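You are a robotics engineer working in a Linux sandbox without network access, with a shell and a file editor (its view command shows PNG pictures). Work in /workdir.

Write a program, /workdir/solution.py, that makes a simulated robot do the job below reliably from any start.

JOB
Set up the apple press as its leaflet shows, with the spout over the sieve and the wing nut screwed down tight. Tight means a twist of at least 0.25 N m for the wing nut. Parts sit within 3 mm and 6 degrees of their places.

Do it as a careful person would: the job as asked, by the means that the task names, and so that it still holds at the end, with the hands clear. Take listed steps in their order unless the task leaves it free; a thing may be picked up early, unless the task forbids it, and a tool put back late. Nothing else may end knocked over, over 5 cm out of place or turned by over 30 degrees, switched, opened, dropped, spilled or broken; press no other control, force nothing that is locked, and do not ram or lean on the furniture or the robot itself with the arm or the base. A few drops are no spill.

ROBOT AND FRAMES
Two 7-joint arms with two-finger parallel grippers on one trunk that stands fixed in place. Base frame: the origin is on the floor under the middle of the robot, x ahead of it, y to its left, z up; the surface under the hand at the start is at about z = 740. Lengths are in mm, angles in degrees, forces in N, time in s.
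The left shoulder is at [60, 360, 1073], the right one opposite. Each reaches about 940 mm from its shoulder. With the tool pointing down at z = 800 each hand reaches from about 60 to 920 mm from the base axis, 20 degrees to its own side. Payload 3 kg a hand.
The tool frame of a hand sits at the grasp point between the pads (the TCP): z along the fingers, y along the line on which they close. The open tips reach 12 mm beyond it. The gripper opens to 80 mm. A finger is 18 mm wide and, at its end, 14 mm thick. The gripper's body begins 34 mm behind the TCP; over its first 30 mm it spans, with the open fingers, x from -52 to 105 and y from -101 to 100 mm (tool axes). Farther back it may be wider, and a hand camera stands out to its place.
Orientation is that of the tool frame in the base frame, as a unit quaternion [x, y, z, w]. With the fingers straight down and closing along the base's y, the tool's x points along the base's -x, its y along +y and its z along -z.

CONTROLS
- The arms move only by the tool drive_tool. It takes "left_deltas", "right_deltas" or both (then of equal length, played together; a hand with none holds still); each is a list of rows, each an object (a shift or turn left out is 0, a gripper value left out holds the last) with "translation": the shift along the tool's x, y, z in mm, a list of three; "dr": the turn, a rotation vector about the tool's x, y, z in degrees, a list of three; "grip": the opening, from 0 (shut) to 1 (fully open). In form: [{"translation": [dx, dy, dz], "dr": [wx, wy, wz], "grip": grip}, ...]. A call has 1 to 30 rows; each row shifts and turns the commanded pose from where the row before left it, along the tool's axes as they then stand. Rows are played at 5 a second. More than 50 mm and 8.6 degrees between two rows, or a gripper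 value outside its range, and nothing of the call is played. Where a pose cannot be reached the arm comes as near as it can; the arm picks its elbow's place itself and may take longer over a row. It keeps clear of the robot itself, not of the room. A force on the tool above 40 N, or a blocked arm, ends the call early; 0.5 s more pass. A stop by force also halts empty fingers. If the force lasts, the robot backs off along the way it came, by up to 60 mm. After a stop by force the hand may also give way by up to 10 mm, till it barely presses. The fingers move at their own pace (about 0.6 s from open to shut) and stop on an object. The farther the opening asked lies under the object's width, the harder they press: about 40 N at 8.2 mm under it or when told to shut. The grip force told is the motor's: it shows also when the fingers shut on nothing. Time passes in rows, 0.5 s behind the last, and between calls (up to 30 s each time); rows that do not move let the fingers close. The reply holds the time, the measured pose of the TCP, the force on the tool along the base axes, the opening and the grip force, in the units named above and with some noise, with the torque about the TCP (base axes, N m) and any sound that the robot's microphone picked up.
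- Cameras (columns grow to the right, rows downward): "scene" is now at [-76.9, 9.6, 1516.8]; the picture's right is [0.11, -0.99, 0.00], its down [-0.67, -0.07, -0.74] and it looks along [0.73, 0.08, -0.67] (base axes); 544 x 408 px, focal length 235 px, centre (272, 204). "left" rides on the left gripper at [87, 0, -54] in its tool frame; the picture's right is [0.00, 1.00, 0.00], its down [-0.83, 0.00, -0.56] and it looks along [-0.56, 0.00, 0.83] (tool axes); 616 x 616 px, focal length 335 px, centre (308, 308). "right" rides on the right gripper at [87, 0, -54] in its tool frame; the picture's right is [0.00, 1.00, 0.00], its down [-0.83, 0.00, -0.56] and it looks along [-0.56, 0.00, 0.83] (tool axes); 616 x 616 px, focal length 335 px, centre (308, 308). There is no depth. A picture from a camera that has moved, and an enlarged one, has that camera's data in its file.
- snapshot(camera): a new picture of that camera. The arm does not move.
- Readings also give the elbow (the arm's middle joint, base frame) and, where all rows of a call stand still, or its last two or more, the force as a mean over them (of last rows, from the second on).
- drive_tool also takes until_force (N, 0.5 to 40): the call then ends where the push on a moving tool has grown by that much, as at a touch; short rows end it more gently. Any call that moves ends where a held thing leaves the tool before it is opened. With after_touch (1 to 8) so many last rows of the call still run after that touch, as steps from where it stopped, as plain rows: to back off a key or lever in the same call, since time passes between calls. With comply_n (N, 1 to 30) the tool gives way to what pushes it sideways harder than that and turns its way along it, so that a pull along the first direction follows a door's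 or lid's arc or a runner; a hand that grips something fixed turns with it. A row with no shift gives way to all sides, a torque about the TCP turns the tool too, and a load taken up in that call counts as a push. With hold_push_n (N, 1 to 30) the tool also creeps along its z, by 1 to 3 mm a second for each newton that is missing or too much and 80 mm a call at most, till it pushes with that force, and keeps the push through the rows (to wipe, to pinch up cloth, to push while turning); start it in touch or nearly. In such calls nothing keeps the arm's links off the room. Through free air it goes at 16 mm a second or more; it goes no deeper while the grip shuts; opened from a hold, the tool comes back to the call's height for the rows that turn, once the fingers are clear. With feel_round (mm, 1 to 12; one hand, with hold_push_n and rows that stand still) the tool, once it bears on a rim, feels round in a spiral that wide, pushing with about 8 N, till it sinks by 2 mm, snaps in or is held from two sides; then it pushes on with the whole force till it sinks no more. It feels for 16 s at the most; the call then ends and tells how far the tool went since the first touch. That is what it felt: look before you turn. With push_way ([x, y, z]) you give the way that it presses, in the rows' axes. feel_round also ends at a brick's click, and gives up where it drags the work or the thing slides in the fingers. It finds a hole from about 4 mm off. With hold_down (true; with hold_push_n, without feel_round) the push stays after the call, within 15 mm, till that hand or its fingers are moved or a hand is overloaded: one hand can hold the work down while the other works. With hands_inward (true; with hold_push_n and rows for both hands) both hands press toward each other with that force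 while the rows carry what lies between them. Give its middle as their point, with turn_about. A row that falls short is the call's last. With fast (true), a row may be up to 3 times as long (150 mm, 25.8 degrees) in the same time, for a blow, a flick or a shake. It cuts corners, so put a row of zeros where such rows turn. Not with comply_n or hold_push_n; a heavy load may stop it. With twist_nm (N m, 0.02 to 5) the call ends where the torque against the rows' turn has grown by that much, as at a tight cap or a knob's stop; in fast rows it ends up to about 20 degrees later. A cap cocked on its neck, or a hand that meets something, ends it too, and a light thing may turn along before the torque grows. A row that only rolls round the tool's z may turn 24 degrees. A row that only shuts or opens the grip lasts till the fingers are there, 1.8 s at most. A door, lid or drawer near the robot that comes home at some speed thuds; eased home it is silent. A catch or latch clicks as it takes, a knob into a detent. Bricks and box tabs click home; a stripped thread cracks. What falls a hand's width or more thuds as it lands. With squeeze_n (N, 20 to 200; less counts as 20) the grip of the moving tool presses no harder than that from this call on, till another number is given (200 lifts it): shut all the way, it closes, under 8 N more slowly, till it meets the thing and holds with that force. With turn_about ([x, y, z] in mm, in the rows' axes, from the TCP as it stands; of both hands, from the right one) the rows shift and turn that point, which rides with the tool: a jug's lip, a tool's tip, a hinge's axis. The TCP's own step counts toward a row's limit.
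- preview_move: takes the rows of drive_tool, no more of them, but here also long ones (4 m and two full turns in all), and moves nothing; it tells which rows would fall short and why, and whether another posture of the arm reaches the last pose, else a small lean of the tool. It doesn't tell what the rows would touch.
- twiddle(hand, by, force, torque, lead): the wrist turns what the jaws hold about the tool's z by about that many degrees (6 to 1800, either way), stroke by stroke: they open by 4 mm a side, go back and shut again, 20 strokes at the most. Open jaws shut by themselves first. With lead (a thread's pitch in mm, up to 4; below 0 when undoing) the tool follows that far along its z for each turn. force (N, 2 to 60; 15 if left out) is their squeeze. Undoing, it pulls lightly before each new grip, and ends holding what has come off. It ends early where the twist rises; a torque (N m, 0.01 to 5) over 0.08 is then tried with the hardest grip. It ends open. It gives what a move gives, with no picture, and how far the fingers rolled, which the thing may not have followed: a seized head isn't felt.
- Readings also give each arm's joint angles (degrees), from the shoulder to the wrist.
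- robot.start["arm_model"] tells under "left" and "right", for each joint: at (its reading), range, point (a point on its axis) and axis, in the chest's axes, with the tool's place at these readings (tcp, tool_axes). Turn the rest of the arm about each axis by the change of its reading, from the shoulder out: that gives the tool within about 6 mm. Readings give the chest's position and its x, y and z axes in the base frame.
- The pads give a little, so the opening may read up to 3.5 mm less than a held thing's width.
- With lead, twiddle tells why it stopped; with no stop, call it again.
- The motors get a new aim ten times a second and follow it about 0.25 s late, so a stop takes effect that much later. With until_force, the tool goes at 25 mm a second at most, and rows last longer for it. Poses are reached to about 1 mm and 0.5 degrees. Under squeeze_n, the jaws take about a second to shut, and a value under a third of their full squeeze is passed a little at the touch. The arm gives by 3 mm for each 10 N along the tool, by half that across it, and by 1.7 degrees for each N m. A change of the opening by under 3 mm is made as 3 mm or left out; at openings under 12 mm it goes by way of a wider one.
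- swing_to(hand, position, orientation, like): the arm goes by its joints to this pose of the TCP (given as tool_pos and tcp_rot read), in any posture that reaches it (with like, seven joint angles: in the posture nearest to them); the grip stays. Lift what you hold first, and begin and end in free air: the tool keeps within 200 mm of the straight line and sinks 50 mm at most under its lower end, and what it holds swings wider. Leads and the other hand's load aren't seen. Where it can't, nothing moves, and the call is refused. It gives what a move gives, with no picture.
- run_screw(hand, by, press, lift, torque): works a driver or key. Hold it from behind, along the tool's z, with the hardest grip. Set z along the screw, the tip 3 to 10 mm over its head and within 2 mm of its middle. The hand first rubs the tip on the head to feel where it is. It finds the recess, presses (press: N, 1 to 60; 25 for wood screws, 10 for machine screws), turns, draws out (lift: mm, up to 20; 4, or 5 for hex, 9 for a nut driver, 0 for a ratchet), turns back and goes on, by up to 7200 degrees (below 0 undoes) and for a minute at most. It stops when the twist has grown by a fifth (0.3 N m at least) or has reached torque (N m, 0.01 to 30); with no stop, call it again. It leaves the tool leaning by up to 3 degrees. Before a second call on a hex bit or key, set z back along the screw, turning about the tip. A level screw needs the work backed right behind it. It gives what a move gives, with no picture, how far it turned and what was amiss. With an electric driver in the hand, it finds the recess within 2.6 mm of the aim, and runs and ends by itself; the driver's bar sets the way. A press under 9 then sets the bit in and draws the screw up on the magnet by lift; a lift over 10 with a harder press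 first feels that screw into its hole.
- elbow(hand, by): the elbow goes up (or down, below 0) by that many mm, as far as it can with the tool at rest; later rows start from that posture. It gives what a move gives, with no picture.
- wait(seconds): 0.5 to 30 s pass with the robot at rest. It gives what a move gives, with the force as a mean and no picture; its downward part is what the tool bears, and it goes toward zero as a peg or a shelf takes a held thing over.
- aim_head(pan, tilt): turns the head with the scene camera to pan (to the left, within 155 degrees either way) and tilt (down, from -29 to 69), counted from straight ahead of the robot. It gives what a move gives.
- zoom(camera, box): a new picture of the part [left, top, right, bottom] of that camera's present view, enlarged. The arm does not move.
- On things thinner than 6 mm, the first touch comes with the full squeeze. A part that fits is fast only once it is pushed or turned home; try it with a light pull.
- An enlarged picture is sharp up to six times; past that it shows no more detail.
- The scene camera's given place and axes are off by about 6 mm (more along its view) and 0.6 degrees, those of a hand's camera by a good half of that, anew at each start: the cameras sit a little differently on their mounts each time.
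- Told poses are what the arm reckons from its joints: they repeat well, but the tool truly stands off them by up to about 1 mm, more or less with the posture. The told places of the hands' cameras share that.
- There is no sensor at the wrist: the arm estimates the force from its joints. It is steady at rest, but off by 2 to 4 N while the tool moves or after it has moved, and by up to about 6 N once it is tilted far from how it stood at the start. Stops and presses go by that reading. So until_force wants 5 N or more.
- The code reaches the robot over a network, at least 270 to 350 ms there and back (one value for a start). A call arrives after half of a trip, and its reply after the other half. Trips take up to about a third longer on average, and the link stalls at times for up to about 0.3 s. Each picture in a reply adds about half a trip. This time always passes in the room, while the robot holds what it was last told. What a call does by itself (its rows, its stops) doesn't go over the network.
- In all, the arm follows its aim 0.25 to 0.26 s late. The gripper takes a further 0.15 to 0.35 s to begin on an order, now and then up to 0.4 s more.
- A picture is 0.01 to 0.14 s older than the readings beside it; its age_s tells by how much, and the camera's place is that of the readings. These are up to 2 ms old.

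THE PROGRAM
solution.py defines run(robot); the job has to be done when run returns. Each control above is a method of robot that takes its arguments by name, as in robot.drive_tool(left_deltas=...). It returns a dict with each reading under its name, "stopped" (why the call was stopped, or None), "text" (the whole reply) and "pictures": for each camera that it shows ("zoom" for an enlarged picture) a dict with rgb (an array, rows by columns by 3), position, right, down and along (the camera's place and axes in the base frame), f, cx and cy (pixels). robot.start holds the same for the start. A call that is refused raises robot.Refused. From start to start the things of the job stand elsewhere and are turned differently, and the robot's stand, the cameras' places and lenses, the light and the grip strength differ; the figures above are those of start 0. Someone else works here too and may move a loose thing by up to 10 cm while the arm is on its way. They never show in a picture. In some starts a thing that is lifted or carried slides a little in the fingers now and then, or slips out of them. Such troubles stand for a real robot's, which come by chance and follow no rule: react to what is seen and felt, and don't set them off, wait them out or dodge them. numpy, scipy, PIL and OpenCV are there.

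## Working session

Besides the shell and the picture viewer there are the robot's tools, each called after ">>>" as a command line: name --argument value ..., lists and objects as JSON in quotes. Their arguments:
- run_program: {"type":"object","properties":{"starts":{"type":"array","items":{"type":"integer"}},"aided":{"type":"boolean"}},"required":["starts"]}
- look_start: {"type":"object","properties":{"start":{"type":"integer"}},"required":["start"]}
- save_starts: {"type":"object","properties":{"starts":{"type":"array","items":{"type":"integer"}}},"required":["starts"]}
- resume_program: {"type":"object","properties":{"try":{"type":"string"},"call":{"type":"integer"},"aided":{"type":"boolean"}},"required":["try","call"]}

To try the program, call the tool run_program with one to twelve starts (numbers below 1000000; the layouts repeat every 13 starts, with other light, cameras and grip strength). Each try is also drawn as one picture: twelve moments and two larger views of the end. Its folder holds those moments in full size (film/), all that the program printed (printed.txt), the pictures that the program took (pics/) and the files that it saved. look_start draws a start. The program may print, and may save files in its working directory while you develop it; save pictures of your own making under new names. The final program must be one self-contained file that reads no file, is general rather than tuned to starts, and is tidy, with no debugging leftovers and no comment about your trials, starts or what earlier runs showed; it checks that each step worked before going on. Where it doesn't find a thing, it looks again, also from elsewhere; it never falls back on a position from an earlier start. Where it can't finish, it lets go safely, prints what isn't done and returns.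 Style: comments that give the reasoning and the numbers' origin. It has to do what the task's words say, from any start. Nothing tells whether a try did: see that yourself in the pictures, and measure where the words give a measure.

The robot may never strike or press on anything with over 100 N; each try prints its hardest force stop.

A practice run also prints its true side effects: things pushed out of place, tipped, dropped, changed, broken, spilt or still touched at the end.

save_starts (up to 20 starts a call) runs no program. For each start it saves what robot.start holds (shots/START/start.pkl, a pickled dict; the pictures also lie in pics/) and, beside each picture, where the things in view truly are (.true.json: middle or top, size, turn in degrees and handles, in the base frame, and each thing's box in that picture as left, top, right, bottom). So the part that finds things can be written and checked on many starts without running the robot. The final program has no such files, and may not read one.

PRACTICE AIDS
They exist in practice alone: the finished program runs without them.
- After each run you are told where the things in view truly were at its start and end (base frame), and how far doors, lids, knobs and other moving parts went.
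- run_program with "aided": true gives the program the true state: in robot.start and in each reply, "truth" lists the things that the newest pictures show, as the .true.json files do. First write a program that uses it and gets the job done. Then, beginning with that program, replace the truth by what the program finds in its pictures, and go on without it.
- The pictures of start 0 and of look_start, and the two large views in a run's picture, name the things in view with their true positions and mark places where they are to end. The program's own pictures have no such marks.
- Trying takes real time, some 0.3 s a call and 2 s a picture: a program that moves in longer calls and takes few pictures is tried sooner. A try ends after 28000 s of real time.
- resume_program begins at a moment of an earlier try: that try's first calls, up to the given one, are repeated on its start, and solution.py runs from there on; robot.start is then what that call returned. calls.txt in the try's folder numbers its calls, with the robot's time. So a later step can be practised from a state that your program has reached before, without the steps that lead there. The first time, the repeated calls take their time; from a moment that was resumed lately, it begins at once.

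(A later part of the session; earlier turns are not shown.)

```bash
cd /workdir; cat src/c_kinds.py src/d_vision.py
```

```text
# A kind of thing.  `rest` is its pose when it lies on the table, `period` the turn after which it looks the
# same (0: round).  `colour` bounds its redness, blueness and lightness (logarithms, against the table's green);
# that colour is looked for in the level cut at the height `cut`.
Kind = namedtuple("Kind", "name count shape rest period colour cut")
BROWN = ((0.33, -0.32, -0.7), (0.62, 0.0, 0.6))
RED = ((0.58, -0.02, -0.8), (1.5, 0.3, 0.6))
STAND = Kind("stand", 1, stand_shape(), SAME, 360, BROWN, 15)
LEAFLET = Kind("leaflet", 1, leaflet_shape(), SAME, 180, ((0.06, -0.05, -0.1), (0.26, 0.2, 1.3)), 10)
PAN = Kind("drip pan", 1, pan_shape(), SAME, 360, RED, 12)
CAGE = Kind("cage", 1, cage_shape(), SAME, 18, ((0.17, -0.35, -0.8), (0.46, 0.0, 0.8)), 45)
BAG = Kind("pulp bag", 2, bag_shape(), SAME, 360, ((0.09, -0.18, 0.1), (0.29, 0.2, 1.2)), 45)
BOARD = Kind("half-moon board", 2, board_shape(), SAME, 360, BROWN, 10)
BLOCK = Kind("block", 4, block_shape(), SAME, 180, ((0.17, -0.3, -0.1), (0.39, 0.04, 0.9)), 12)
PLATE = Kind("pressure plate", 1, plate_shape(), SAME, 0, ((0.08, 0.1, -1.2), (0.22, 0.27, -0.05)), 5)
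NUT = Kind("wing nut", 1, nut_shape(), shift(z=15) @ turn(-90 * EX) @ shift(z=-20), 360, RED, 15)
SIEVE = Kind("sieve", 1, sieve_shape(), SAME, 0, ((0.08, -1.2, -0.3), (0.4, -0.2, 0.9)), 23)
BEAKER = Kind("beaker", 1, beaker_shape(), SAME, 0, ((-0.06, 0.035, 0.08), (0.14, 0.2, 0.8)), 4)
# Large things come first, so that a piece of one isn't taken for a small thing of the same colour.
PARTS = (PAN, CAGE, BAG, BOARD, BLOCK, PLATE, NUT, SIEVE, BEAKER)
TABLE_COLOUR = ((-0.08, -0.05, -0.9), (0.085, 0.075, 0.4))


def lean_of(kind, T):
    """By how much a thing is tilted from the way it rests on the table."""
    return tilt_of(T @ inv(kind.rest))


def righted(kind, T):
    """Of the poses in which a thing looks as at T, the one that is tilted least."""
    flips = {BLOCK.name: [angle * EX for angle in (90, 180, 270)], CAGE.name: [180 * EX], NUT.name: [180 * EZ]}
    about = shift(*kind.shape.middle)
    alike = [T] + [T @ about @ turn(flip) @ inv(about) for flip in flips.get(kind.name, ())]
    return min(alike, key=lambda pose: lean_of(kind, pose))


# ======================================================================================
# Vision: colours tell where to look, and a thing's edges, fitted to the picture, tell its pose.
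# ======================================================================================
class View:
    """A picture, the camera's pose, and which pixels the camera's own hand leaves free."""

    def __init__(self, picture, pose, hand=()):
        self.pose, self.f = pose, picture["f"]
        self.centre = np.array([picture["cx"], picture["cy"]]) - 0.5  # pixel middles lie at half numbers
        # In logarithms, a contrast doesn't depend on the light; the 25 keeps the grain of dark places down.
        self.rgb = cv2.GaussianBlur(np.asarray(picture["rgb"], np.float32) + 25, (0, 0), 0.8)
        self.tone = np.log(self.rgb)
        self.free = np.zeros(self.tone.shape[:2], np.uint8)
        self.free[4:-4, 4:-4] = 1
        for corners in hand:
            cv2.fillConvexPoly(self.free, cv2.convexHull(self.project(corners).round().astype(np.int32)), 0)
        green = self.tone[..., 1] - self.tone[..., [0, 2]].mean(2) > 0.05
        green &= self.tone[..., 1] - self.tone[..., 0] > 0.05
        relative = self.tone - np.median(self.tone[green] if green.any() else self.tone[0], axis=0)
        self.colours = np.dstack([relative[..., [0, 2]] - relative[..., [1]], relative.mean(2)])

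    @property
    def eye(self):
        return self.pose[:3, 3]

    def project(self, points, pose=None):
        local = apply(inv(self.pose if pose is None else pose), points)
        return local[..., :2] / np.maximum(local[..., 2:], 1.0) * self.f + self.centre

    def pixel_size(self, point):
        return max(apply(inv(self.pose), point)[2], 20.0) / self.f

    def sample(self, image, pixels):
        u, v = np.moveaxis(np.rint(pixels).astype(int), -1, 0)
        return image[np.clip(v, 0, image.shape[0] - 1), np.clip(u, 0, image.shape[1] - 1)]

    def sees(self, points):
        return self.sample(self.free, self.project(points)) > 0

    def shows(self, colour, points):
        values = self.sample(self.colours, self.project(points))
        return ((values > colour[0]) & (values < colour[1])).all(-1)


def outline(shape, T, view, others=()):
    """The edges of a shape at T that show in the view, with the things `others` in the way: their points,
    their normals in the picture, how plainly each shows, and which are drawn lines."""
    E = shape.edges
    points = apply(T, E[:, :3])
    along, face_a, face_b = (E[:, k:k + 3] @ T[:3, :3].T for k in (3, 6, 9))
    sight = unit(view.eye - points)
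    front_a, front_b, rod = (face_a * sight).sum(1) > 0, (face_b * sight).sum(1) > 0, ~face_a.any(1)
    # A rounded edge shows where the line of sight grazes it, or, between two visible faces, at its middle.
    grazed = (front_a ^ front_b) | rod
    outward = unit(np.cross(along, sight))
    outward *= np.where((outward * (face_a + face_b)).sum(1) < 0, -1, 1)[:, None]
    points = points + E[:, 12:13] * np.where(grazed[:, None], outward, unit(face_a + face_b))
    shown = (front_a | front_b | rod) & view.sees(points)
    for thing, pose in ((shape, T), *others):
        shown[shown] = ~thing.hides(pose, points[shown], view.eye)
    points, drawn = points[shown], E[shown, 13] > 0
    tangent = view.project(points + along[shown] * 0.1) - view.project(points)
    return points, unit(tangent[:, ::-1] * (1, -1)), np.where(grazed[shown] | drawn, 1.0, 0.4), drawn


def nearest_edges(view, pixels, normals, drawn, reach):
    """Searches along each normal, reach pixels each way, for a step of colour (or a red line): its offset and strength."""
    offsets = span(reach.max() + 3, 0.5)
    profile = 0
    for aside in (-1.5, 0, 1.5):
        at = pixels + aside * normals[:, ::-1] * (1, -1) * ~drawn[:, None]
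        at = (at[:, None] + normals[:, None] * offsets[:, None]).astype(np.float32)
        profile = profile + cv2.remap(view.rgb, at[..., 0], at[..., 1], cv2.INTER_LINEAR,
                                      borderMode=cv2.BORDER_REPLICATE) / 3
    profile = profile / profile.mean(1, keepdims=True)  # not logarithms: they would shift a blurred edge
    change = profile[:, 6:-4] - profile[:, 4:-6]
    grey = change.mean(2, keepdims=True)
    step = np.sqrt(grey[..., 0] ** 2 + 4 * ((change - grey) ** 2).sum(2))  # hue counts double: shadows have little
    red = profile[..., 0] - profile[..., 1]
    strength = np.where(drawn[:, None], np.maximum(2 * red[:, 5:-5] - red[:, :-10] - red[:, 10:], 0), step)
    offsets, middle = offsets[6:-6], strength[:, 1:-1]
    near = np.abs(offsets) / reach[:, None]
    peaks = (middle >= strength[:, 2:]) & (middle > strength[:, :-2]) & (near <= 1)
    merit = peaks * np.sqrt(middle) * np.exp(-1.4 * near ** 2)
    best = merit.argmax(1)
    a, b, c = (strength[np.arange(len(best)), best + k] for k in range(3))
    return offsets[best] + 0.25 * (a - c) / np.minimum(a - 2 * b + c, -1e-6), b * (merit.max(1) > 0)


def adjust(scene, spread, windows):
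    """Robust least squares on edges.  scene(x) lists (shape, pose, view, camera pose, things in the way); x starts
    at 0 and is expected within spread; windows are the shrinking distances (mm) within which edges are looked for.
    Returns x and the share of the edges in view that were found where the fit has them."""
    spread = np.array(spread, float)
    x, share = np.zeros(len(spread)), 0.0
    for window in windows:
        found, expected = {}, 0.0
        for k, (shape, T, view, camera, others) in enumerate(scene(x)):
            view.pose = camera
            points, normals, weights, drawn = outline(shape, T, view, others)
            if len(points) < 8:
                continue
            size, pixels = view.pixel_size(points.mean(0)), view.project(points)
            # Where a thing has drawn lines, its other edges are lumpy cloth: four times less exact.
            loose = np.where(drawn | ~shape.edges[:, 13].any(), 1.0, 4.0)
            reach = np.maximum(2, np.maximum(window, 0.6 * loose) / size)
            offsets, strength = nearest_edges(view, pixels, normals, drawn, reach)
            real = strength > 0.03  # the grain stays under this
            found[k] = [v[real] for v in (apply(inv(T), points), pixels + normals * offsets[:, None],
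                                          normals * (size / loose[:, None]), weights,
                                          np.full(len(points), max(0.5, 0.6 * size)))]
            expected += weights.sum()
        if not found:
            return x, 0.0

        def misfit(x):
            return np.concatenate([((view.project(apply(T, found[k][0]), camera) - found[k][1]) * found[k][2]).sum(1)
                                   for k, (_, T, view, camera, _) in enumerate(scene(x)) if k in found])

        weights, allowed = (np.concatenate([entry[k] for entry in found.values()]) for k in (3, 4))
        errors = misfit(x)
        J = np.stack([(misfit(x + step) - errors) / 0.01 for step in 0.01 * np.eye(len(x))], 1)
        for _ in range(3):
            w = weights / 0.3 ** 2 / (1 + (errors / (0.25 * window)) ** 2)  # an edge is good to 0.3 mm
            step = np.linalg.solve(J.T @ (J * w[:, None]) + np.diag(spread ** -2), J.T @ (errors * w) + x / spread ** 2)
            x, errors = x - step, errors - J @ step
        share = weights[np.abs(errors) < allowed].sum() / expected
    return x, share


def fit(shape, T, views, spread, others=(), frame=None, windows=(2.5, 1.5, 1.0, 0.7)):
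    """Refines a pose.  spread: how far it may be off, along and about the axes of `frame` (level, if left out)."""
    frame = shift(*T[:3, 3]) if frame is None else frame
    local = inv(frame) @ T

    def scene(x):
        return [(shape, frame @ nudged(SAME, x) @ local, view, view.pose, others) for view in views]

    x, share = adjust(scene, spread, windows)
    return scene(x)[0][1], share


def contrast_met(shape, poses, shifts, view, cell, others=(), most=200):
    """For each of the poses and each of its shifts: how much contrast up to `most` of the shape's edge points meet,
    in the picture scaled to cell mm a pixel."""
    shifts = np.broadcast_to(shifts, (len(poses), *shifts.shape[-2:]))
    middles = view.project(apply(poses[0], shape.middle) + shifts[0])
    size = view.pixel_size(apply(poses[0], shape.middle) + shifts[0].mean(0))
    margin = (1.3 * norm(shape.skin - shape.middle).max() + 25) / size
    low, high = (np.clip(v, 0, view.tone.shape[1::-1]).astype(int) for v in (middles.min(0) - margin, middles.max(0) + margin))
    scores = np.zeros(shifts.shape[:2])
    if (high - low).min() < 24:
        return scores
    scale = min(1.0, size / cell)
    small = cv2.resize(view.tone[low[1]:high[1], low[0]:high[0]], None, fx=scale, fy=scale, interpolation=cv2.INTER_AREA)
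    small = cv2.GaussianBlur(small, (0, 0), 0.6)
    down, right = np.gradient(small + (small - small.mean(2, keepdims=True)), axis=(0, 1))
    # Eight maps of the contrast across each direction, less that along it, and a ninth of red lines.
    maps = [norm(right * c + down * s) for c, s in arc(1.0, count=16)[:8].astype(np.float32)]
    maps = [np.maximum(maps[k] - maps[k - 4], 0) for k in range(8)]
    red = small[..., 0] - small[..., 1]
    maps.append(3 * np.maximum(red - cv2.GaussianBlur(red, (0, 0), 3), 0))
    maps = np.stack([cv2.GaussianBlur(m / (m + 0.08), (0, 0), 0.8) for m in maps])
    maps[:, [0, -1]] = maps[:, :, [0, -1]] = 0
    for k, T in enumerate(poses):
        points, normals, weights, drawn = (v[::1 + len(v) // most] for v in outline(shape, T, view, others))
        layer = np.where(drawn, 8, np.rint(np.arctan2(normals[:, 1], normals[:, 0]) * 8 / np.pi).astype(int) % 8)
        pixels = (view.project(points + shifts[k][:, None]) - low + 0.5) * scale
        u, v = np.moveaxis(np.clip(pixels, 0, np.array(maps.shape[:0:-1]) - 1).astype(int), -1, 0)
        scores[k] = maps[layer, v, u] @ np.sqrt(weights) / (np.sqrt(weights).sum() + most / 20)
    return scores


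def scan(shape, poses, shifts, views, cell, others=()):
    """Tries each of the poses with each of the shifts, and returns the one whose edges meet the most contrast."""
    scores = sum(contrast_met(shape, poses, shifts, view, cell, others) for view in views)
    i, j = np.unravel_index(scores.argmax(), scores.shape)
    return shift(*shifts[j]) @ poses[i]


def spun(kind, T, rotvecs):
    """The pose turned about the thing's middle by each of the rotation vectors.
    The pan turns about its hub: its rim then scores the same at every angle, and the spout decides."""
    about = shift(*apply(T, kind.shape.middle * (0, 0, 1) if kind is PAN else kind.shape.middle))
    return [about @ turn(rotvec) @ inv(about) @ T for rotvec in rotvecs]


def locate(kind, T, views, within, turned, others=(), rise=0.05):
    """The pose of a thing that rests within so many mm and degrees of T, and the share of its edges found."""
    stages = [(max(1.0, within / 10), within, turned)]
    if stages[0][0] > 1.0 or kind is BAG:
        stages.append((0.5, 3.0, 7.0) if kind is BAG else (1.0, 4.0, 9.0))  # the seam's zigzag is fine
    for cell, within, turned in stages:
        poses = spun(kind, T, np.outer(span(min(turned, kind.period / 2), 3.0 * cell), EZ))
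        steps = span(within, 1.5 * cell)
        T = scan(kind.shape, poses, grid(steps, steps, [0]), views[:1], cell, others)
    return fit(kind.shape, T, views, (3, 3, rise, 0.01, 0.01, 5 if kind.period else 0.01), others)


CELL = 4.0  # mm, of the maps of the table
AREA = np.arange(360, 1120, CELL), np.arange(-800, 800, CELL)  # what the two hands can reach of it, and a margin


def colour_map(colour, height, views):
    """For each cell of the level cut at this height: the share of the views in which it has that colour."""
    cells = grid(*AREA, [TABLE_Z + height])
    seen = np.array([view.sees(cells) for view in views])
    share = (np.array([view.shows(colour, cells) for view in views]) & seen).sum(0) / np.maximum(seen.sum(0), 1)
    return share.reshape(len(AREA[0]), -1).astype(np.float32)


def table_map(views):
    """The cells of the table top: the convex hull of its large green patches."""
    green = ndimage.binary_opening(colour_map(TABLE_COLOUR, 0, views) > 0.6, np.ones((7, 7)))
    top = np.zeros(green.shape, np.uint8)
    if green.any():
        cv2.fillConvexPoly(top, cv2.convexHull(np.argwhere(green)[:, ::-1].astype(np.int32)), 1)
    return top > 0


def likely_places(kind, views, where, known, number):
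    """Poses on the cells `where`, and off the known things, at which the kind's footprint fits a patch of its colour.
    The best come first."""
    patch = colour_map(kind.colour, kind.cut, views)
    rest = shift(*-apply(kind.rest, kind.shape.middle)[:2]) @ kind.rest
    skin = apply(rest, kind.shape.skin)
    half = int(norm(skin[:, :2]).max() / CELL) + 4
    angles = np.arange(0, kind.period, 15) if kind.period > 90 else [0]
    scores = []
    for angle in angles:
        inside, hull = np.zeros((2, 2 * half + 1, 2 * half + 1), np.uint8)
        at = np.rint(apply(turn(angle * EZ), skin)[:, 1::-1] / CELL + half).astype(np.int32)
        inside[at[:, 1], at[:, 0]] = 1
        inside = cv2.morphologyEx(inside, cv2.MORPH_CLOSE, np.ones((3, 3), np.uint8))
        cv2.fillConvexPoly(hull, cv2.convexHull(at), 1)
        around = cv2.dilate(hull, np.ones((7, 7), np.uint8)) - hull
        scores.append(cv2.filter2D(patch, -1, (inside / inside.sum() - around / around.sum()).astype(np.float32)))
    best = np.max(scores, 0) * where
    peaks = np.argwhere((best == ndimage.maximum_filter(best, 9)) & (best > 0.1))
    poses = (flat_pose(AREA[0][i], AREA[1][j], TABLE_Z, angles[np.argmax([s[i, j] for s in scores])]) @ rest
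             for i, j in sorted(peaks, key=lambda at: -best[tuple(at)]))
    return list(itertools.islice((T for T in poses if not overlaps(kind, T, known, 0.3)), number))


def best_views(kind, T, views, others):
    """The views that show much of a thing at T from near by, the best first."""
    def merit(view):
        return len(outline(kind.shape, T, view, others)[0]) / norm(view.eye - T[:3, 3]) ** 0.5

    merits = [merit(view) for view in views]
    return [views[k] for k in np.argsort(merits)[::-1] if merits[k] > 0.5 * max(merits)]


def colour_share(kind, T, views):
    """How much of a thing at T has its kind's colour."""
    points = apply(T, kind.shape.skin[::5] * 0.95 + kind.shape.middle * 0.05)
    return np.mean([view.shows(kind.colour, points)[view.sees(points)].mean() for view in views])


def detect(kind, views, where, known, number, together=3, rise=0.05):
    """Up to `number` poses of things of this kind that rest on the table and aren't among the known (shape, pose)."""
    found = []
    for T in likely_places(kind, views, where, known, number + 2):
        others = [(shape, pose) for shape, pose in known if norm(pose[:3, 3] - T[:3, 3]) < 300]
        good = best_views(kind, T, views, others)[:together]
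        if good:
            T, share = locate(kind, T, good, 18, 180, others, rise)
            found.append((share * min(1.0, 2 * colour_share(kind, T, good)), T))
    poses = []
    for share, T in sorted(found, key=lambda entry: -entry[0]):
        if share > 0.42 and not overlaps(kind, T, known + [(kind.shape, pose) for pose in poses], 0.05):
            poses.append(T)
    return poses[:number]


def attitudes(kind, tilts):
    """A thing's turns, 22.5 degrees apart, that tilt it by these angles from the way it rests."""
    round_ = kind.period < 90 or kind is PAN
    turns = []
    for tilt in tilts:
        count = max(1, round(16 * np.sin(np.radians(tilt))))
        for own in [0] if round_ else np.arange(count) * 360 / count:
            T = turn(tilt * EX) @ turn(own * EZ) @ kind.rest
            if lean_of(kind, righted(kind, T)) > tilt - 1:  # otherwise a smaller tilt looks the same
                turns += [turn(yaw * EZ) @ T for yaw in ([0] if round_ and count == 1 else np.arange(0, 360, 22.5))]
    return turns


def find_fallen(kind, views, spot, known, tilts):
    """A thing that has come to lie within 150 mm of the spot, on the table or on known things, tilted by about one
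    of these angles.  Returns its pose and how well the views bear it out (0 to 1)."""
    shape, step, half = kind.shape, 8.0, 36
    heights = np.full((2 * half + 1,) * 2, TABLE_Z)
    for other, pose in known:
        points = apply(pose, other.skin[other.skin[:, 2] < 81])  # nothing stays on the spindle's tip
        at = np.clip(np.rint((points[:, :2] - spot[:2]) / step).astype(int) + half, 0, 2 * half)
        np.maximum.at(heights, tuple(at.T), points[:, 2])

    def coloured(points):
        return np.mean([view.shows(kind.colour, points) for view in views], 0)

    # Only the 500 places that show its colour best are tried; the beaker has none, and gets the nearest.
    cells = grid(span(18, 1), span(18, 1)).astype(int) + half
    ground = np.c_[spot[:2] + (cells - half) * step, heights[tuple(cells.T)]]
    promise = coloured(ground[:, None] + grid(span(12, 12), span(12, 12), [8, 24])).mean(1) - norm(cells - half) / 100
    cells, ground = (v[np.argsort(-promise)[:500]] for v in (cells, ground))
    poses, shifts, colours = [], [], []
    for T in attitudes(kind, tilts):
        points = (shape.skin[::1 + len(shape.skin) // 240] - shape.middle) @ T[:3, :3].T
        under = cells[:, None] + np.rint(0.85 * points[:, :2] / step).astype(int)  # 0.85: room to slide into a gap
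        middles = np.c_[ground[:, :2], (heights[under[..., 0], under[..., 1]] - points[:, 2]).max(1)]
        poses.append(shift(*middles[0] - apply(T, shape.middle)) @ T)
        shifts.append(middles - middles[0])
        colours.append(coloured(middles[:, None] + 0.85 * points[::10]).mean(1))
    if not poses:
        return None, 0.0
    shifts = np.array(shifts)
    scores = np.mean([contrast_met(shape, poses, shifts, view, 3.5, most=80) for view in views], 0) + 0.15 * np.array(colours)
    turns = np.array(poses)[:, :3, :3]
    found = []
    for _ in range(8):
        i, j = np.unravel_index(scores.argmax(), scores.shape)
        found.append(settle(kind, shift(*shifts[i, j]) @ poses[i], views, known))
        alike = np.einsum("nij,ij->n", turns, turns[i]) > 1 + 2 * np.cos(np.radians(35))
        scores[np.ix_(alike, norm(ground - ground[j]) < 25)] = 0
        if found[-1][1] > 0.85:
            break
    return max(found, key=lambda entry: entry[1])


def settle(kind, T, views, known):
    """Refines a pose that may be off by 12 mm and 12 degrees in every way.  Returns it, and how well it is borne out."""
    others = [(shape, pose) for shape, pose in known if norm(pose[:2, 3] - T[:2, 3]) < 220]
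    for cell in (2.4, 1.2, 0.6)[:3 if kind is BAG else 2]:  # the seam's zigzag is fine
        poses = spun(kind, T, grid(*[span(4 * cell, 4 * cell)] * 3))
        T = scan(kind.shape, poses, grid(*[span(4 * cell, 1.33 * cell)] * 3), views, cell, others)
        if kind in (PAN, CAGE):
            T = scan(kind.shape, spun(kind, T, np.outer(span(kind.period / 2, 3), T[:3, 2])), np.zeros((1, 3)), views, cell, others)
    T, share = fit(kind.shape, T, views, (4, 4, 4, 6, 6, 6), others, windows=(3.5, 2.5, 1.5, 1.0, 0.7))
    # What is mostly hidden, or lies inside another thing, fits by chance.
    shown, whole = (sum(len(outline(kind.shape, T, view, hiding)[0]) for view in views) for hiding in (others, ()))
    if overlaps(kind, T, others, 0.15, -2) or apply(T, kind.shape.skin)[:, 2].min() < TABLE_Z - 5:
        return T, 0.0
    return righted(kind, T), share * min(1.0, 2 * shown / max(whole, 1))


def overlaps(kind, T, things, share, gap=2.0):
    points = apply(T, kind.shape.skin[::3])
    return any((shape.distance(pose, points) < gap).mean() > share for shape, pose in things if shape.solids)


def calibrate(shots, stand):
    """Where a hand camera truly sits, from its shots (view, tool pose) of the stand, which is roughly at `stand`.
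    Returns the camera's pose in the tool's frame, the stand's pose and the share of edges found."""
    def solution(x):
        return CAMERA @ nudged(SAME, x[:6]), nudged(stand, np.r_[x[6:9], 0, 0, x[9]])

    def scene(x):
        mount, T = solution(x)
        return [(STAND.shape, T, view, shift(*wobble) @ tool @ mount, ())
                for (view, tool), wobble in zip(shots, x[10:].reshape(-1, 3))]

    # The task's figures: the mount is off by some 4 mm and 0.4 degrees, and the arm errs a little in each posture.
    spread = [4, 4, 4, 0.5, 0.5, 0.5, 8, 8, 0.3, 2] + [0.3] * 3 * len(shots)
    x, share = adjust(scene, spread, (12, 9, 7, 5, 4, 3, 2, 1.5, 1, 0.7))
    return *solution(x), share


def clutter(views, top, known):
    """Points on whatever else stands on the table (the leaflet, fruit), and a fence along its far edges.

    A spot in the air is free if any view shows the green table behind it; it is taken if a view shows
    something there that is neither the table nor a known thing, and it stands on other such spots."""
    xs, ys, zs = AREA[0][::3], AREA[1][::3], TABLE_Z + np.arange(36, 320, 12)
    spots = grid(xs, ys, zs)
    free, strange = np.zeros((2, len(spots)), bool)
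    for view in views:
        unknown = view.free.copy()
        for shape, pose in known:
            pixels = view.project(apply(pose, shape.skin))
            if np.abs(pixels).max() < 3000:  # not behind the camera
                cv2.fillConvexPoly(unknown, cv2.convexHull(pixels.astype(np.int32)), 0)
        free |= view.shows(TABLE_COLOUR, spots) & view.sees(spots)
        strange |= view.sample(cv2.erode(unknown, np.ones((9, 9), np.uint8)), view.project(spots)) > 0
    free, strange = (v.reshape(len(xs), len(ys), -1) for v in (free, strange))
    top = top[::3, ::3]
    base = ndimage.binary_opening(strange[..., 0] & ~free[..., 0] & ndimage.binary_erosion(top, iterations=3))
    taken = np.logical_and.accumulate(~free, axis=2) & base[..., None]
    taken &= ~ndimage.binary_erosion(taken)
    # Beyond the table there may be walls, except toward the robot.
    fence = ndimage.binary_dilation(top, iterations=3) & ~ndimage.binary_dilation(top, iterations=2)
    fence &= np.arange(len(xs))[:, None] > np.argwhere(top)[:, 0].min() + 8
    taken[..., ::2] |= fence[..., None]
    return spots[taken.ravel()]
```

```bash
cd /workdir; cat src/e_arm.py src/f_plan.py
```

```text
# ======================================================================================
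# The arms.
# ======================================================================================
DOWN = pose_of([-EX, EY, -EZ])  # the tool with its fingers straight down, closing along y
CAMERA = pose_of([EY, (-0.8269, 0, -0.5624), (-0.5624, 0, 0.8269)], (86.6, 0, -53.5))  # as told, in the tool's frame
FULL_OPENING = 80.0


def hand_boxes(opening):
    """The gripper as boxes (low and high corner) in the tool's frame: the task's figures, refined by pictures."""
    boxes = [((-19, -101, -50), (19, 101, -34)), ((-25, -101, -75), (25, 101, -50)),  # the body, wider farther back
             ((-31, -101, -108), (31, 101, -75)), ((-53, -17, -87), (-18, 17, -46)),  # and the box on its side
             ((74, -14, -86), (110, 14, -49)), ((18, -7, -86), (74, 7, -56))]  # the camera and its stalk
    for sign in (1, -1):  # each finger: its end, and the root that slants outward
        for half_width, inner, outer, z0, z1 in ((8.75, 0, 14, -6, 12), (10.5, 1, 20, -20, -6), (10.5, 1, 26, -34, -20)):
            y0, y1 = sorted((sign * (opening / 2 + inner), sign * (opening / 2 + outer)))
            boxes.append(((-half_width, y0, z0), (half_width, y1, z1)))
    return np.array(boxes, float)


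def hand_view(picture, tool, mount, opening):
    """The view of a hand camera.  Its own fingers and the body's lower end hide a part of it."""
    boxes = hand_boxes(opening)[[0, 6, 7, 8, 9, 10, 11]] + [[-0.8], [0.8]]
    return View(picture, tool @ mount, [apply(tool, grid(*box.T)) for box in boxes])


class Chain:
    """An arm's joints, for many postures at once."""

    def __init__(self, model, chest):
        self.told = np.array(model["at"], float)
        self.low, self.high = np.array(model["range"], float).T
        self.points = apply(chest, model["point"])
        self.axes = unit(np.array(model["axis"]) @ chest[:3, :3].T)
        self.tool = chest @ pose_of(model["tool_axes"], model["tcp"])

    def forward(self, q):
        """Each joint's point and axis, and the tool's pose."""
        angles = np.radians(q - self.told)[:, :, None, None]
        T, points, axes = np.tile(SAME, (len(q), 1, 1)), [], []
        for k, (point, axis) in enumerate(zip(self.points, self.axes)):
            points.append(T[:, :3, :3] @ point + T[:, :3, 3])
            axes.append(T[:, :3, :3] @ axis)
            K = np.array([[0, -axis[2], axis[1]], [axis[2], 0, -axis[0]], [-axis[1], axis[0], 0]])
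            joint = np.tile(SAME, (len(q), 1, 1))
            joint[:, :3, :3] += np.sin(angles[:, k]) * K + (1 - np.cos(angles[:, k])) * (K @ K)
            joint[:, :3, 3] = point - joint[:, :3, :3] @ point
            T = T @ joint
        return np.stack(points, 1), np.stack(axes, 1), T @ self.tool

    def solve(self, poses, q, rounds):
        """Damped least squares from the postures q on, with a weak pull toward the elbow standing up.
        The last joint is left unbounded.  Returns the postures and how far (mm) each still falls short."""
        lever = 250.0  # mm that weigh as much as a radian
        for _ in range(rounds + 1):
            points, axes, tool = self.forward(q)
            error = np.c_[(poses - tool)[:, :3, 3] / lever, np.radians(rotvec_of(poses @ inv(tool)))]
            J = np.concatenate([np.cross(axes, tool[:, None, :3, 3] - points) / lever, axes], 2)
            pull = -np.radians(q) * (0, 0, 0.1, 0, 0.05, 0, 0)
            rest = error - np.einsum("nji,nj->ni", J, pull)
            step = pull + (J @ np.linalg.solve(J.transpose(0, 2, 1) @ J + 1e-3 * np.eye(6), rest[..., None]))[..., 0]
            q = q + np.degrees(step * np.minimum(1, 0.4 / np.maximum(np.abs(step).max(1, keepdims=True), 1e-9)))
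            q[:, :6] = np.clip(q[:, :6], self.low[:6] + 3, self.high[:6] - 3)
        return q, norm(error) * lever

    def postures(self, poses):
        """The posture that the robot will about take at each pose, and how strained it is (inf: out of reach)."""
        def heading_of(v):
            return np.degrees(np.arctan2(v[..., 1], v[..., 0]))

        # The search starts from the told posture, swung toward the pose and rolled like it.
        q = np.tile(self.told, (len(poses), 1))
        swing = heading_of(poses[:, :3, 3] - self.points[0]) - heading_of(self.tool[:3, 3] - self.points[0])
        q[:, 0] += swing * np.sign(self.axes[0, 2])
        quaternion = Rotation.from_matrix((poses @ inv(self.tool))[:, :3, :3]).as_quat()
        q[:, 6] += (2 * np.degrees(np.arctan2(quaternion[:, 2], quaternion[:, 3])) - swing) * np.sign(self.axes[6, 2])
        q, short = self.solve(poses, q, 22)
        middle = (self.low[6] + self.high[6]) / 2
        q[:, 6] = wrap(q[:, 6] - middle) + middle
        room = np.minimum(q - self.low, self.high - q)
        room[:, 3] = np.minimum(room[:, 3], q[:, 3] - 27)  # at 27 degrees the elbow is straight
        strain = (np.maximum(0, 1 - room / 40) ** 2).sum(1) * 2 + (q[:, 4] / 120) ** 2 + ((q[:, 6] - middle) / 400) ** 2
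        return q, np.where((short < 1.5) & (room.min(1) > 6) & (room[:, 6] > 12), strain, np.inf)


class Trouble(Exception):
    """Something is not as planned: look again and plan anew."""


class Link:
    """The robot, with its latest readings."""

    def __init__(self, robot):
        self.robot = robot
        self.readings = dict(robot.start)

    def call(self, control, **arguments):
        reply = getattr(self.robot, control)(**arguments)
        self.readings.update(reply)
        return reply


class Arm:
    def __init__(self, link, side):
        self.link, self.side = link, side
        self.sign = 1 if side == "left" else -1
        start = link.robot.start
        self.chain = Chain(start["arm_model"][side], pose_of(start["chest axes"], start["chest position"]))
        self.shoulder = self.chain.points[0]
        self.home = shift(450, self.sign * 400, 1110) @ DOWN  # above all things, and out of the other arm's way
        self.mount, self.offset = CAMERA, np.zeros(3)  # the camera on the hand; its told place against the tool's
        self.stand = None  # the stand's pose as this arm reckons it
        self.held = self.grasp = self.grip = None  # the thing in the hand, how it was taken, its pose in the tool's frame

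    def reading(self, name):
        return np.array(self.link.readings[f"{self.side}_{name}"], float)

    @property
    def pose(self):
        return pose_of(Rotation.from_quat(self.reading("tcp_rot")).as_matrix().T, self.reading("tool_pos"))

    @property
    def opening(self):
        return float(self.reading("opening"))

    @property
    def holding(self):
        """Whether the thing is still between the fingers.  The pads give by up to 3.5 mm."""
        return self.opening > max(self.grasp.width - 6, 0.8)

    @property
    def free_roll(self):
        """How far the last joint lets the hand turn clockwise and back, with 14 degrees to spare."""
        q7 = self.reading("joint angles")[6]
        room = self.chain.high[6] - q7 - 14, q7 - self.chain.low[6] - 14
        return room if self.chain.axes[6] @ self.chain.tool[:3, 2] > 0 else room[::-1]

    def spheres(self, q):
        """The arm from the gripper's neck to the elbow as balls: their middles for each posture, and their radii.
        The forearm's bar and the wrist's lobe stand out toward the robot's middle."""
        points, axes, tool = self.chain.forward(q)
        neck = [(0, 0, -150), (0, 0, -200), (0, 0, -245), (55, 0, -125), (-55, 0, -125)]
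        wrist, back, inward = points[:, 4], self.sign * axes[:, 4], -self.sign * axes[:, 5]
        forearm = [(0, 0), (0, 75), (60, 85), (120, 80), (170, 10), (240, 0), (310, 0)]
        middles = [tool[:, :3, :3] @ p + tool[:, :3, 3] for p in neck]
        middles += [wrist + a * back + b * inward for a, b in forearm] + [points[:, 3]]
        return np.stack(middles, 1), np.array([48, 48, 48, 28, 28, 60, 58, 42, 42, 62, 62, 62, 78])

    def drive(self, poses, speed=45.0, spin=8.0, opening=None, rest=0, **options):
        """Goes through the poses, by at most speed mm and spin degrees a row, then stands still for rest rows.
        Returns why the robot stopped early, or None."""
        rows, last = [], self.pose
        for goal in poses:
            start, step = last, difference(goal, last)
            count = int(max(1, np.ceil(norm(step[:3]) / speed), np.ceil(norm(step[3:]) / spin)))
            for k in range(1, count + 1):
                here = nudged(start, step * k / count)
                delta, last = inv(last) @ here, here
                rows.append({"translation": delta[:3, 3].tolist(), "dr": rotvec_of(delta).tolist()})
        return self.play(rows, opening, rest, **options)

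    def raise_elbow(self):
        """Wide turns of the hand let the elbow drift from the posture that the plans reckon with."""
        planned = self.chain.forward(self.chain.postures(self.pose[None])[0])[0][0, 3]
        sunk = planned[2] - self.reading("elbow")[2]
        if sunk > 15:
            self.link.call("elbow", hand=self.side, by=float(sunk))

    def roll(self, angle, spin=24.0, **options):
        """Turns the hand about its own z: clockwise, seen from above."""
        count = int(abs(angle) / spin) + 1
        return self.play([{"dr": [0.0, 0.0, angle / count]} for _ in range(count)], **options)

    def play(self, rows, opening=None, rest=0, **options):
        rows = rows + [{"translation": [0.0, 0.0, 0.0]} for _ in range(rest)]
        if opening is not None:
            rows[0]["grip"] = float(np.clip(opening / FULL_OPENING, 0, 1))
        for first in range(0, len(rows), 30):  # a call takes 30 rows
            stopped = self.link.call("drive_tool", **{f"{self.side}_deltas": rows[first:first + 30]}, **options)["stopped"]
            if self.held and not self.holding:
                raise Trouble(f"a {self.held.kind.name} slipped out of the fingers")
            if stopped:
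                return stopped
        return None


# ======================================================================================
# Grasps, the leaflet's steps, and the choice of hand, grasp and route.
# ======================================================================================
Grasp = namedtuple("Grasp", "pose width gap cost")  # the tool in the part's frame; gap: air beside each finger


def pinch(x, y, tips, angle, lean, width, cost=0.0, gap=5.0, floor=3.0):
    """A grasp from above with the pads' middle over (x, y) and the fingertips at the height `tips`, but their
    corners not under `floor`.  The camera is toward `angle`, and the hand leans away from it."""
    T = turn((angle - 180) * EZ) @ turn(lean * EY) @ DOWN
    tips = max(tips, floor + 8.75 * abs(T[2, 0]))  # a finger is 17.5 wide and reaches 12 beyond the TCP
    T[:3, 3] = x - 3 * T[0, 2], y - 3 * T[1, 2], tips - 12 * T[2, 2]
    return Grasp(T, width, gap, cost + (lean / 60) ** 2)


def opening_for(grasp):
    return min(grasp.width + 2 * grasp.gap, FULL_OPENING)


def grasps_of(kind):
    """The ways to hold a part.  Beside the spindle only some leave room for the gripper's body (202 long, 38 thick):
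    the planner finds out which.  Costly ones hold less well and serve to bring a part within reach."""
    leans, both = (-40, -30, -15, 0, 15, 25, 35, 45), (0, 180)
    if kind is BEAKER:
        return [pinch(0, 0, 35, 0, lean, 56) for lean in leans]
    if kind is SIEVE:  # by the collar, above the beaker's rim
        return [pinch(0, 0, 19.5, 0, lean, 58) for lean in leans]
    if kind is PLATE:
        return [pinch(0, 0, 0, 0, lean, 30, floor=9) for lean in leans]
    if kind is CAGE:  # by the wall; the body has to lean past the spindle and still clear the rim
        return [pinch(58.8, side * -2, 69, side * 90, lean, 8, gap=7) for side in (1, -1) for lean in (42, 48)]
    if kind is PAN:  # by the spout, or by the rim between the lugs
        return ([pinch(89, 0, 0, angle, lean, 24, floor=2.5) for angle in both for lean in leans] +
                [pinch(*arc(75.3, at, at, 1)[0], 0, at + side, lean, 3.3, 2.0, gap=6, floor=6)
                 for at in (70, 90, 110, 160, 180, 200, 250, 270, 290) for side in (90, -90) for lean in (0, 25, 45)])
    if kind is BAG:  # from the flat side to the round one, or else by a tip, with one finger in the notch
        return ([pinch(x, 25.7, 56, angle, lean, 48, 0.01 * abs(x)) for x in (-27, -23, 23, 27) for angle in both for lean in leans] +
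                [pinch(x, y, 54, side * 90, side * lean, 41.5, 3.0, gap=3.9)
                 for x in (-31.7, 31.7) for side in (1, -1) for lean, y in ((15, -5), (28, -5.5), (42, -6))])
    if kind is BOARD:  # by the batten, across or end to end
        return ([pinch(x, 29.75, 0, angle, lean, 15.5, 0.01 * abs(x), floor=16.5)
                 for x in (-24, 0, 24) for angle in both for lean in leans] +
                [pinch(0, 29.75, 0, angle, lean, 68, 0.2, floor=16.5) for angle in (90, -90) for lean in leans])
    if kind is BLOCK:
        return [pinch(x, 0, 0, 0, lean, 20, 0.01 * abs(x), gap=4.5) for x in (-32, -26, 0, 26, 32) for lean in leans]
    # The nut lies on its side.  A wing is taken from its sloping lower edge to the corner opposite (19.4 degrees
    # off the axis), which leaves the hole free.
    lying = [pinch(side * 30.7, 7.15, 6.5, angle + side * 19.4, lean, 27) for side in (1, -1) for angle in both for lean in leans]
    return [grasp._replace(pose=inv(NUT.rest) @ grasp.pose) for grasp in lying]


def spare_grasps_of(kind):
    """Grasps from all sides, for a part that has fallen over."""
    def all_round(point, axis, width, gap=4.0):
        closing = pose_of([np.roll(axis, -1), axis, np.roll(axis, 1)], point)
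        return [Grasp(closing @ turn(angle * EY) @ shift(z=-3), width, gap, 1.0) for angle in range(0, 360, 15)]

    lines = {
        BEAKER.name: [((0, 0, z), EY, 56) for z in (15, 25, 35)],
        SIEVE.name: [((0, 0, 22), EY, 58), ((0, 0, 8), EY, 47)],
        PAN.name: [((89, 0, z), EY, 24) for z in (7, 15)],
        CAGE.name: [((58.8, 0, z), EX, 8) for z in (6, 74)],
        BAG.name: [((x, 25.7, z), EY, 48) for x in (-25, 25) for z in (14, 36, 58)] +
                  [((x, y, 36), EZ, 72) for x, y in ((-33, 16), (0, 36), (33, 16))],
        BOARD.name: [((x, 25, 7), EY, 48) for x in (-25, 25)] + [((x, 10, 7), EZ, 14) for x in (-40, 40)] +
                    [((x, 29.75, 25), EY, 15.5) for x in (-24, 24)],
        BLOCK.name: [((x, 0, 10), axis, 20) for x in (0, 32) for axis in (EY, EZ)],
        PLATE.name: [((0, 0, 2.5), EY, 76, 2.0), ((0, 0, 14), EY, 30), ((28, 0, 3), EZ, 6)],
        NUT.name: [((0, 0, z), EY, 30) for z in (12, 22)] + [((x, 0, 27), EY, 7.2) for x in (-31, 31)],
    }
    return [grasp for line in lines[kind.name] for grasp in all_round(*line)]


def presses_of(kind):
    """The shut fingers just over a low part's top, to drag it from where no grasp reaches."""
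    tops = {BLOCK.name: [(0, 0, 20), (32, 0, 20)],
            BOARD.name: [(0, 29.75, 32), (-40, 12, 14), (40, 12, 14), (0, 46, 14)],
            NUT.name: [(0, 0, 30)]}
    presses = []
    for (x, y, z), angle, lean in itertools.product(tops.get(kind.name, ()), range(0, 360, 15), (0, 20, 32, 44)):
        press = pinch(0, 0, 0, angle, lean, 0, gap=0, floor=z + 2)
        edge = apply(press.pose, (8.75 * -np.sign(press.pose[2, 0].round(6)), 0, 12))  # the fingertips' lower edge touches
        presses.append(press._replace(pose=inv(kind.rest) @ shift(x - edge[0], y - edge[1]) @ press.pose))
    return presses


# The leaflet's steps, part by part.  `place` is in the stand's frame; the heights add up from the parts' sizes.  `entry`
# is how far above its place a part is still clear of what it has to go into, `over` of everything.  A bag ends 8 below
# the cage's rim, where no finger fits, and so slides the last `drop` by itself.  The nut slips 9 onto the spindle
# before its thread takes.
Step = namedtuple("Step", "kind place entry over drop")
STEPS = (
    Step(BEAKER, shift(RING_X, 0, 18), 11, 70, 0),
    Step(SIEVE, shift(RING_X, 0, 49.7), 23, 55, 0),
    Step(PAN, flat_pose(0, 0, 80, 180), 192, 215, 0),
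    Step(CAGE, shift(z=83.3), 25, 212, 0),
    *(Step(BAG, flat_pose(0, 0, 83.3, yaw), 86, 212, 32) for yaw in (90, -90)),
    *(Step(BOARD, flat_pose(0, 0, 155.2, yaw), 20, 140, 0) for yaw in (90, -90)),
    *(Step(BLOCK, shift(0, y, 187.2), 8, 108, 0) for y in (23, -23)),
    *(Step(BLOCK, flat_pose(x, 0, 207.2, 90), 8, 88, 0) for x in (23, -23)),
    Step(PLATE, shift(z=227.2), 44, 68, 0),
    Step(NUT, shift(z=257), 15, 39, 0),
)
LOOK_HEIGHT = 90.0  # from so far above its grasp, the hand's camera has a whole part in view


class Thing:
    def __init__(self, kind, pose=None):
        self.kind, self.pose = kind, pose

    @property
    def points(self):
        return apply(self.pose, self.kind.shape.skin)

    @property
    def middle(self):
        return apply(self.pose, self.kind.shape.middle)


class Room:
    """What is in the way, as points."""

    def __init__(self, points):
        self.points, self.tree = points, cKDTree(points)

    def around_hand(self, T, opening):
        """The air (mm) around the fingers and around the rest of the gripper."""
        boxes = hand_boxes(opening)
        near = self.points[self.tree.query_ball_point(apply(T, (15, 0, -50)), 175)]
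        local = apply(inv(T), near)[:, None]
        air = norm(np.maximum(np.maximum(boxes[:, 0] - local, local - boxes[:, 1]), 0)).min(0, initial=60.0)
        lowest = (boxes * T[2, :3]).min(1).sum(1) + T[2, 3] - TABLE_Z
        air = np.minimum(air, lowest)
        return air[6:].min(), air[:6].min()

    def air_on_way(self, T, opening, lift):
        """The least air around the fingers and the gripper between T and `lift` above it, or None if it is too little."""
        fingers, body = np.inf, np.inf
        for height in [h for h in (0, 12, 30, 55, 85, 120, 160) if h < lift] + [lift]:
            fingers, body = np.minimum((fingers, body), self.around_hand(raised(T, height), opening))
            if fingers < 0.8 or body < 3:
                return None
        return fingers, body

    def around_arm(self, arm, q):
        middles, radii = arm.spheres(q)
        return (np.minimum(self.tree.query(middles)[0], middles[..., 2] - TABLE_Z) - radii).min(1)

    def around_points(self, points):
        return min(self.tree.query(points, distance_upper_bound=60)[0].min(), points[:, 2].min() - TABLE_Z)


def clear_of(kind, grasps):
    """Those grasps with which the hand can come straight down on a resting part without touching it."""
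    rest = raised(kind.rest, TABLE_Z)
    room = Room(apply(rest, kind.shape.skin))
    return [grasp for grasp in grasps if room.air_on_way(rest @ grasp.pose, opening_for(grasp), LOOK_HEIGHT)]


GRASPS = {kind.name: clear_of(kind, grasps_of(kind)) for kind in PARTS}
ALL_GRASPS = {kind.name: GRASPS[kind.name] + spare_grasps_of(kind) for kind in PARTS}
PRESSES = {kind.name: clear_of(kind, presses_of(kind)) for kind in PARTS}


def turns_of(kind, pose):
    """The poses, turned about its own axis, at which a part looks and serves as at this one."""
    if kind is NUT:
        angles = np.arange(0, 360, 15) if np.array_equal(pose[2, :3].round(3), EZ) else [0]
    else:
        angles = np.arange(0, 360, kind.period or 15)
    return [pose @ turn(angle * EZ) for angle in angles]


def rate_grasps(arm, grasps, poses, lift, room):
    """For each grasp: the least cost of having the hand on a part at one of these poses, and up to `lift` above it
    (inf if it can't be had), and the pose at which that cost is met."""
    tools = np.array(poses)[None] @ np.array([grasp.pose for grasp in grasps])[:, None]
    costs = np.full(tools.shape[:2], np.inf)
    # Low down and leaning by over 60 degrees, the gripper's body would lie on the table.
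    likely = tools[..., 2, 2] < np.where(tools[..., 2, 3] < TABLE_Z + 150, -0.49, 0.3)
    likely &= norm(tools[..., :2, 3] - arm.shoulder[:2]) < 930
    if likely.any():
        q, strain = arm.chain.postures(np.concatenate([tools[likely], raised(tools[likely], lift)]))
        low, high = np.split(q, 2)
        air = np.min([room.around_arm(arm, low + wrap(high - low) * part) for part in (0, 0.5, 1)], 0)
        costs[likely] = np.maximum(*np.split(strain, 2)) + np.where(air < 10, np.inf, 2 * np.maximum(0, 1 - air / 50) ** 2)
    best, best_pose = np.full(len(grasps), np.inf), [poses[0]] * len(grasps)
    for i, grasp in enumerate(grasps):
        for j in np.argsort(costs[i]):
            if costs[i, j] >= best[i]:
                break
            air = room.air_on_way(tools[i, j], opening_for(grasp), lift)
            cost = costs[i, j] + max(0, 1 - air[0] / 3) ** 2 + 2 * max(0, 1 - air[1] / 16) ** 2 if air else np.inf
            if cost < best[i]:
                best[i], best_pose[i] = cost, poses[j]
    return best, best_pose


def sweep(A, B, laps=0, bow=(0.0, 0.0, 0.0)):
    """Poses from A to B, a row apart, off the straight line by `bow` in the middle.
    What turns about the vertical does so the short way round, plus `laps`."""
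    quaternion = Rotation.from_matrix((B @ inv(A))[:3, :3]).as_quat()
    twist = wrap(2 * np.degrees(np.arctan2(quaternion[2], quaternion[3]))) + 360 * laps
    swing, move, bow = rotvec_of(turn(-twist * EZ) @ B @ inv(A)), B[:3, 3] - A[:3, 3], np.array(bow)
    count = int(max(np.hypot(twist, norm(swing)) / 7.9, np.hypot(norm(move), np.pi * norm(bow)) / 40)) + 1
    poses = []
    for part in np.arange(1, count + 1) / count:
        T = turn(part * twist * EZ) @ turn(part * swing) @ A
        T[:3, 3] = A[:3, 3] + part * move + np.sin(np.pi * part) * bow
        poses.append(T)
    return poses


def find_route(arm, start, q7, goal, opening, room, load=None):
    """Poses that take the hand up, across and down to the goal, or None.  `load` are the points of a held part in
    the tool's frame."""
    def air_at(T):
        return min(*room.around_hand(T, opening), np.inf if load is None else room.around_points(apply(T, load)))

    def roomy(T, ends):
        """The way across keeps 22 mm of air, since the arm lags and cuts corners; toward a tighter end, down to 8."""
        return air_at(T) > min(22, *(max(8, air - 1) + 0.15 * norm(difference(T, end) * (1, 1, 1, 2, 2, 2)) for end, air in ends))

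    heights = {max(TABLE_Z + z, min(start[2, 3], goal[2, 3])) for z in (0, 95, 130, 190, 260, 330, 400)}
    # A bow toward the shoulder gets round the spindle and keeps a leaning hand within reach; one upward gets over it.
    inward = unit((arm.shoulder - (start + goal)[:3, 3] / 2) * (1, 1, 0))
    aside = unit(np.cross(EZ, goal[:3, 3] - start[:3, 3]))
    bows = [pull * inward + hump * EZ for pull in (0, 130, 260) for hump in (0, 90)] + [by * aside for by in (-160, -80, 80, 160)]
    # Low and short ways come first.
    for height, bow in sorted(itertools.product(heights, bows), key=lambda way: way[0] + 0.6 * norm(way[1]) + way[1][2] / 4):
        A, B = (raised(T, max(0.0, height - T[2, 3])) for T in (start, goal))
        ends = [(T, air_at(T)) for T in (A, B)]
        for laps in (0, -1, 1) if min(air for _, air in ends) > 8 else ():
            up, across, down = sweep(start, A), sweep(A, B, laps, bow), sweep(B, goal)
            if not all(roomy(T, ends) for T in across) or not all(min(room.around_hand(T, opening)) > 0.5 for T in down):
                continue
            way = up + across + down
            q, strain = arm.chain.postures(np.array(way))
            q[:, 6] = np.unwrap(np.r_[q7, q[:, 6]], period=360)[1:]
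            if q[len(up):, 6].min() < arm.chain.low[6] + 6 or q[len(up):, 6].max() > arm.chain.high[6] - 6:
                continue
            smooth = np.abs(np.diff(q, axis=0)).max() < 40
            if smooth and np.isfinite(strain[len(up):]).all() and room.around_arm(arm, q[len(up):]).min() > 5:
                return way
            break
    return None
```

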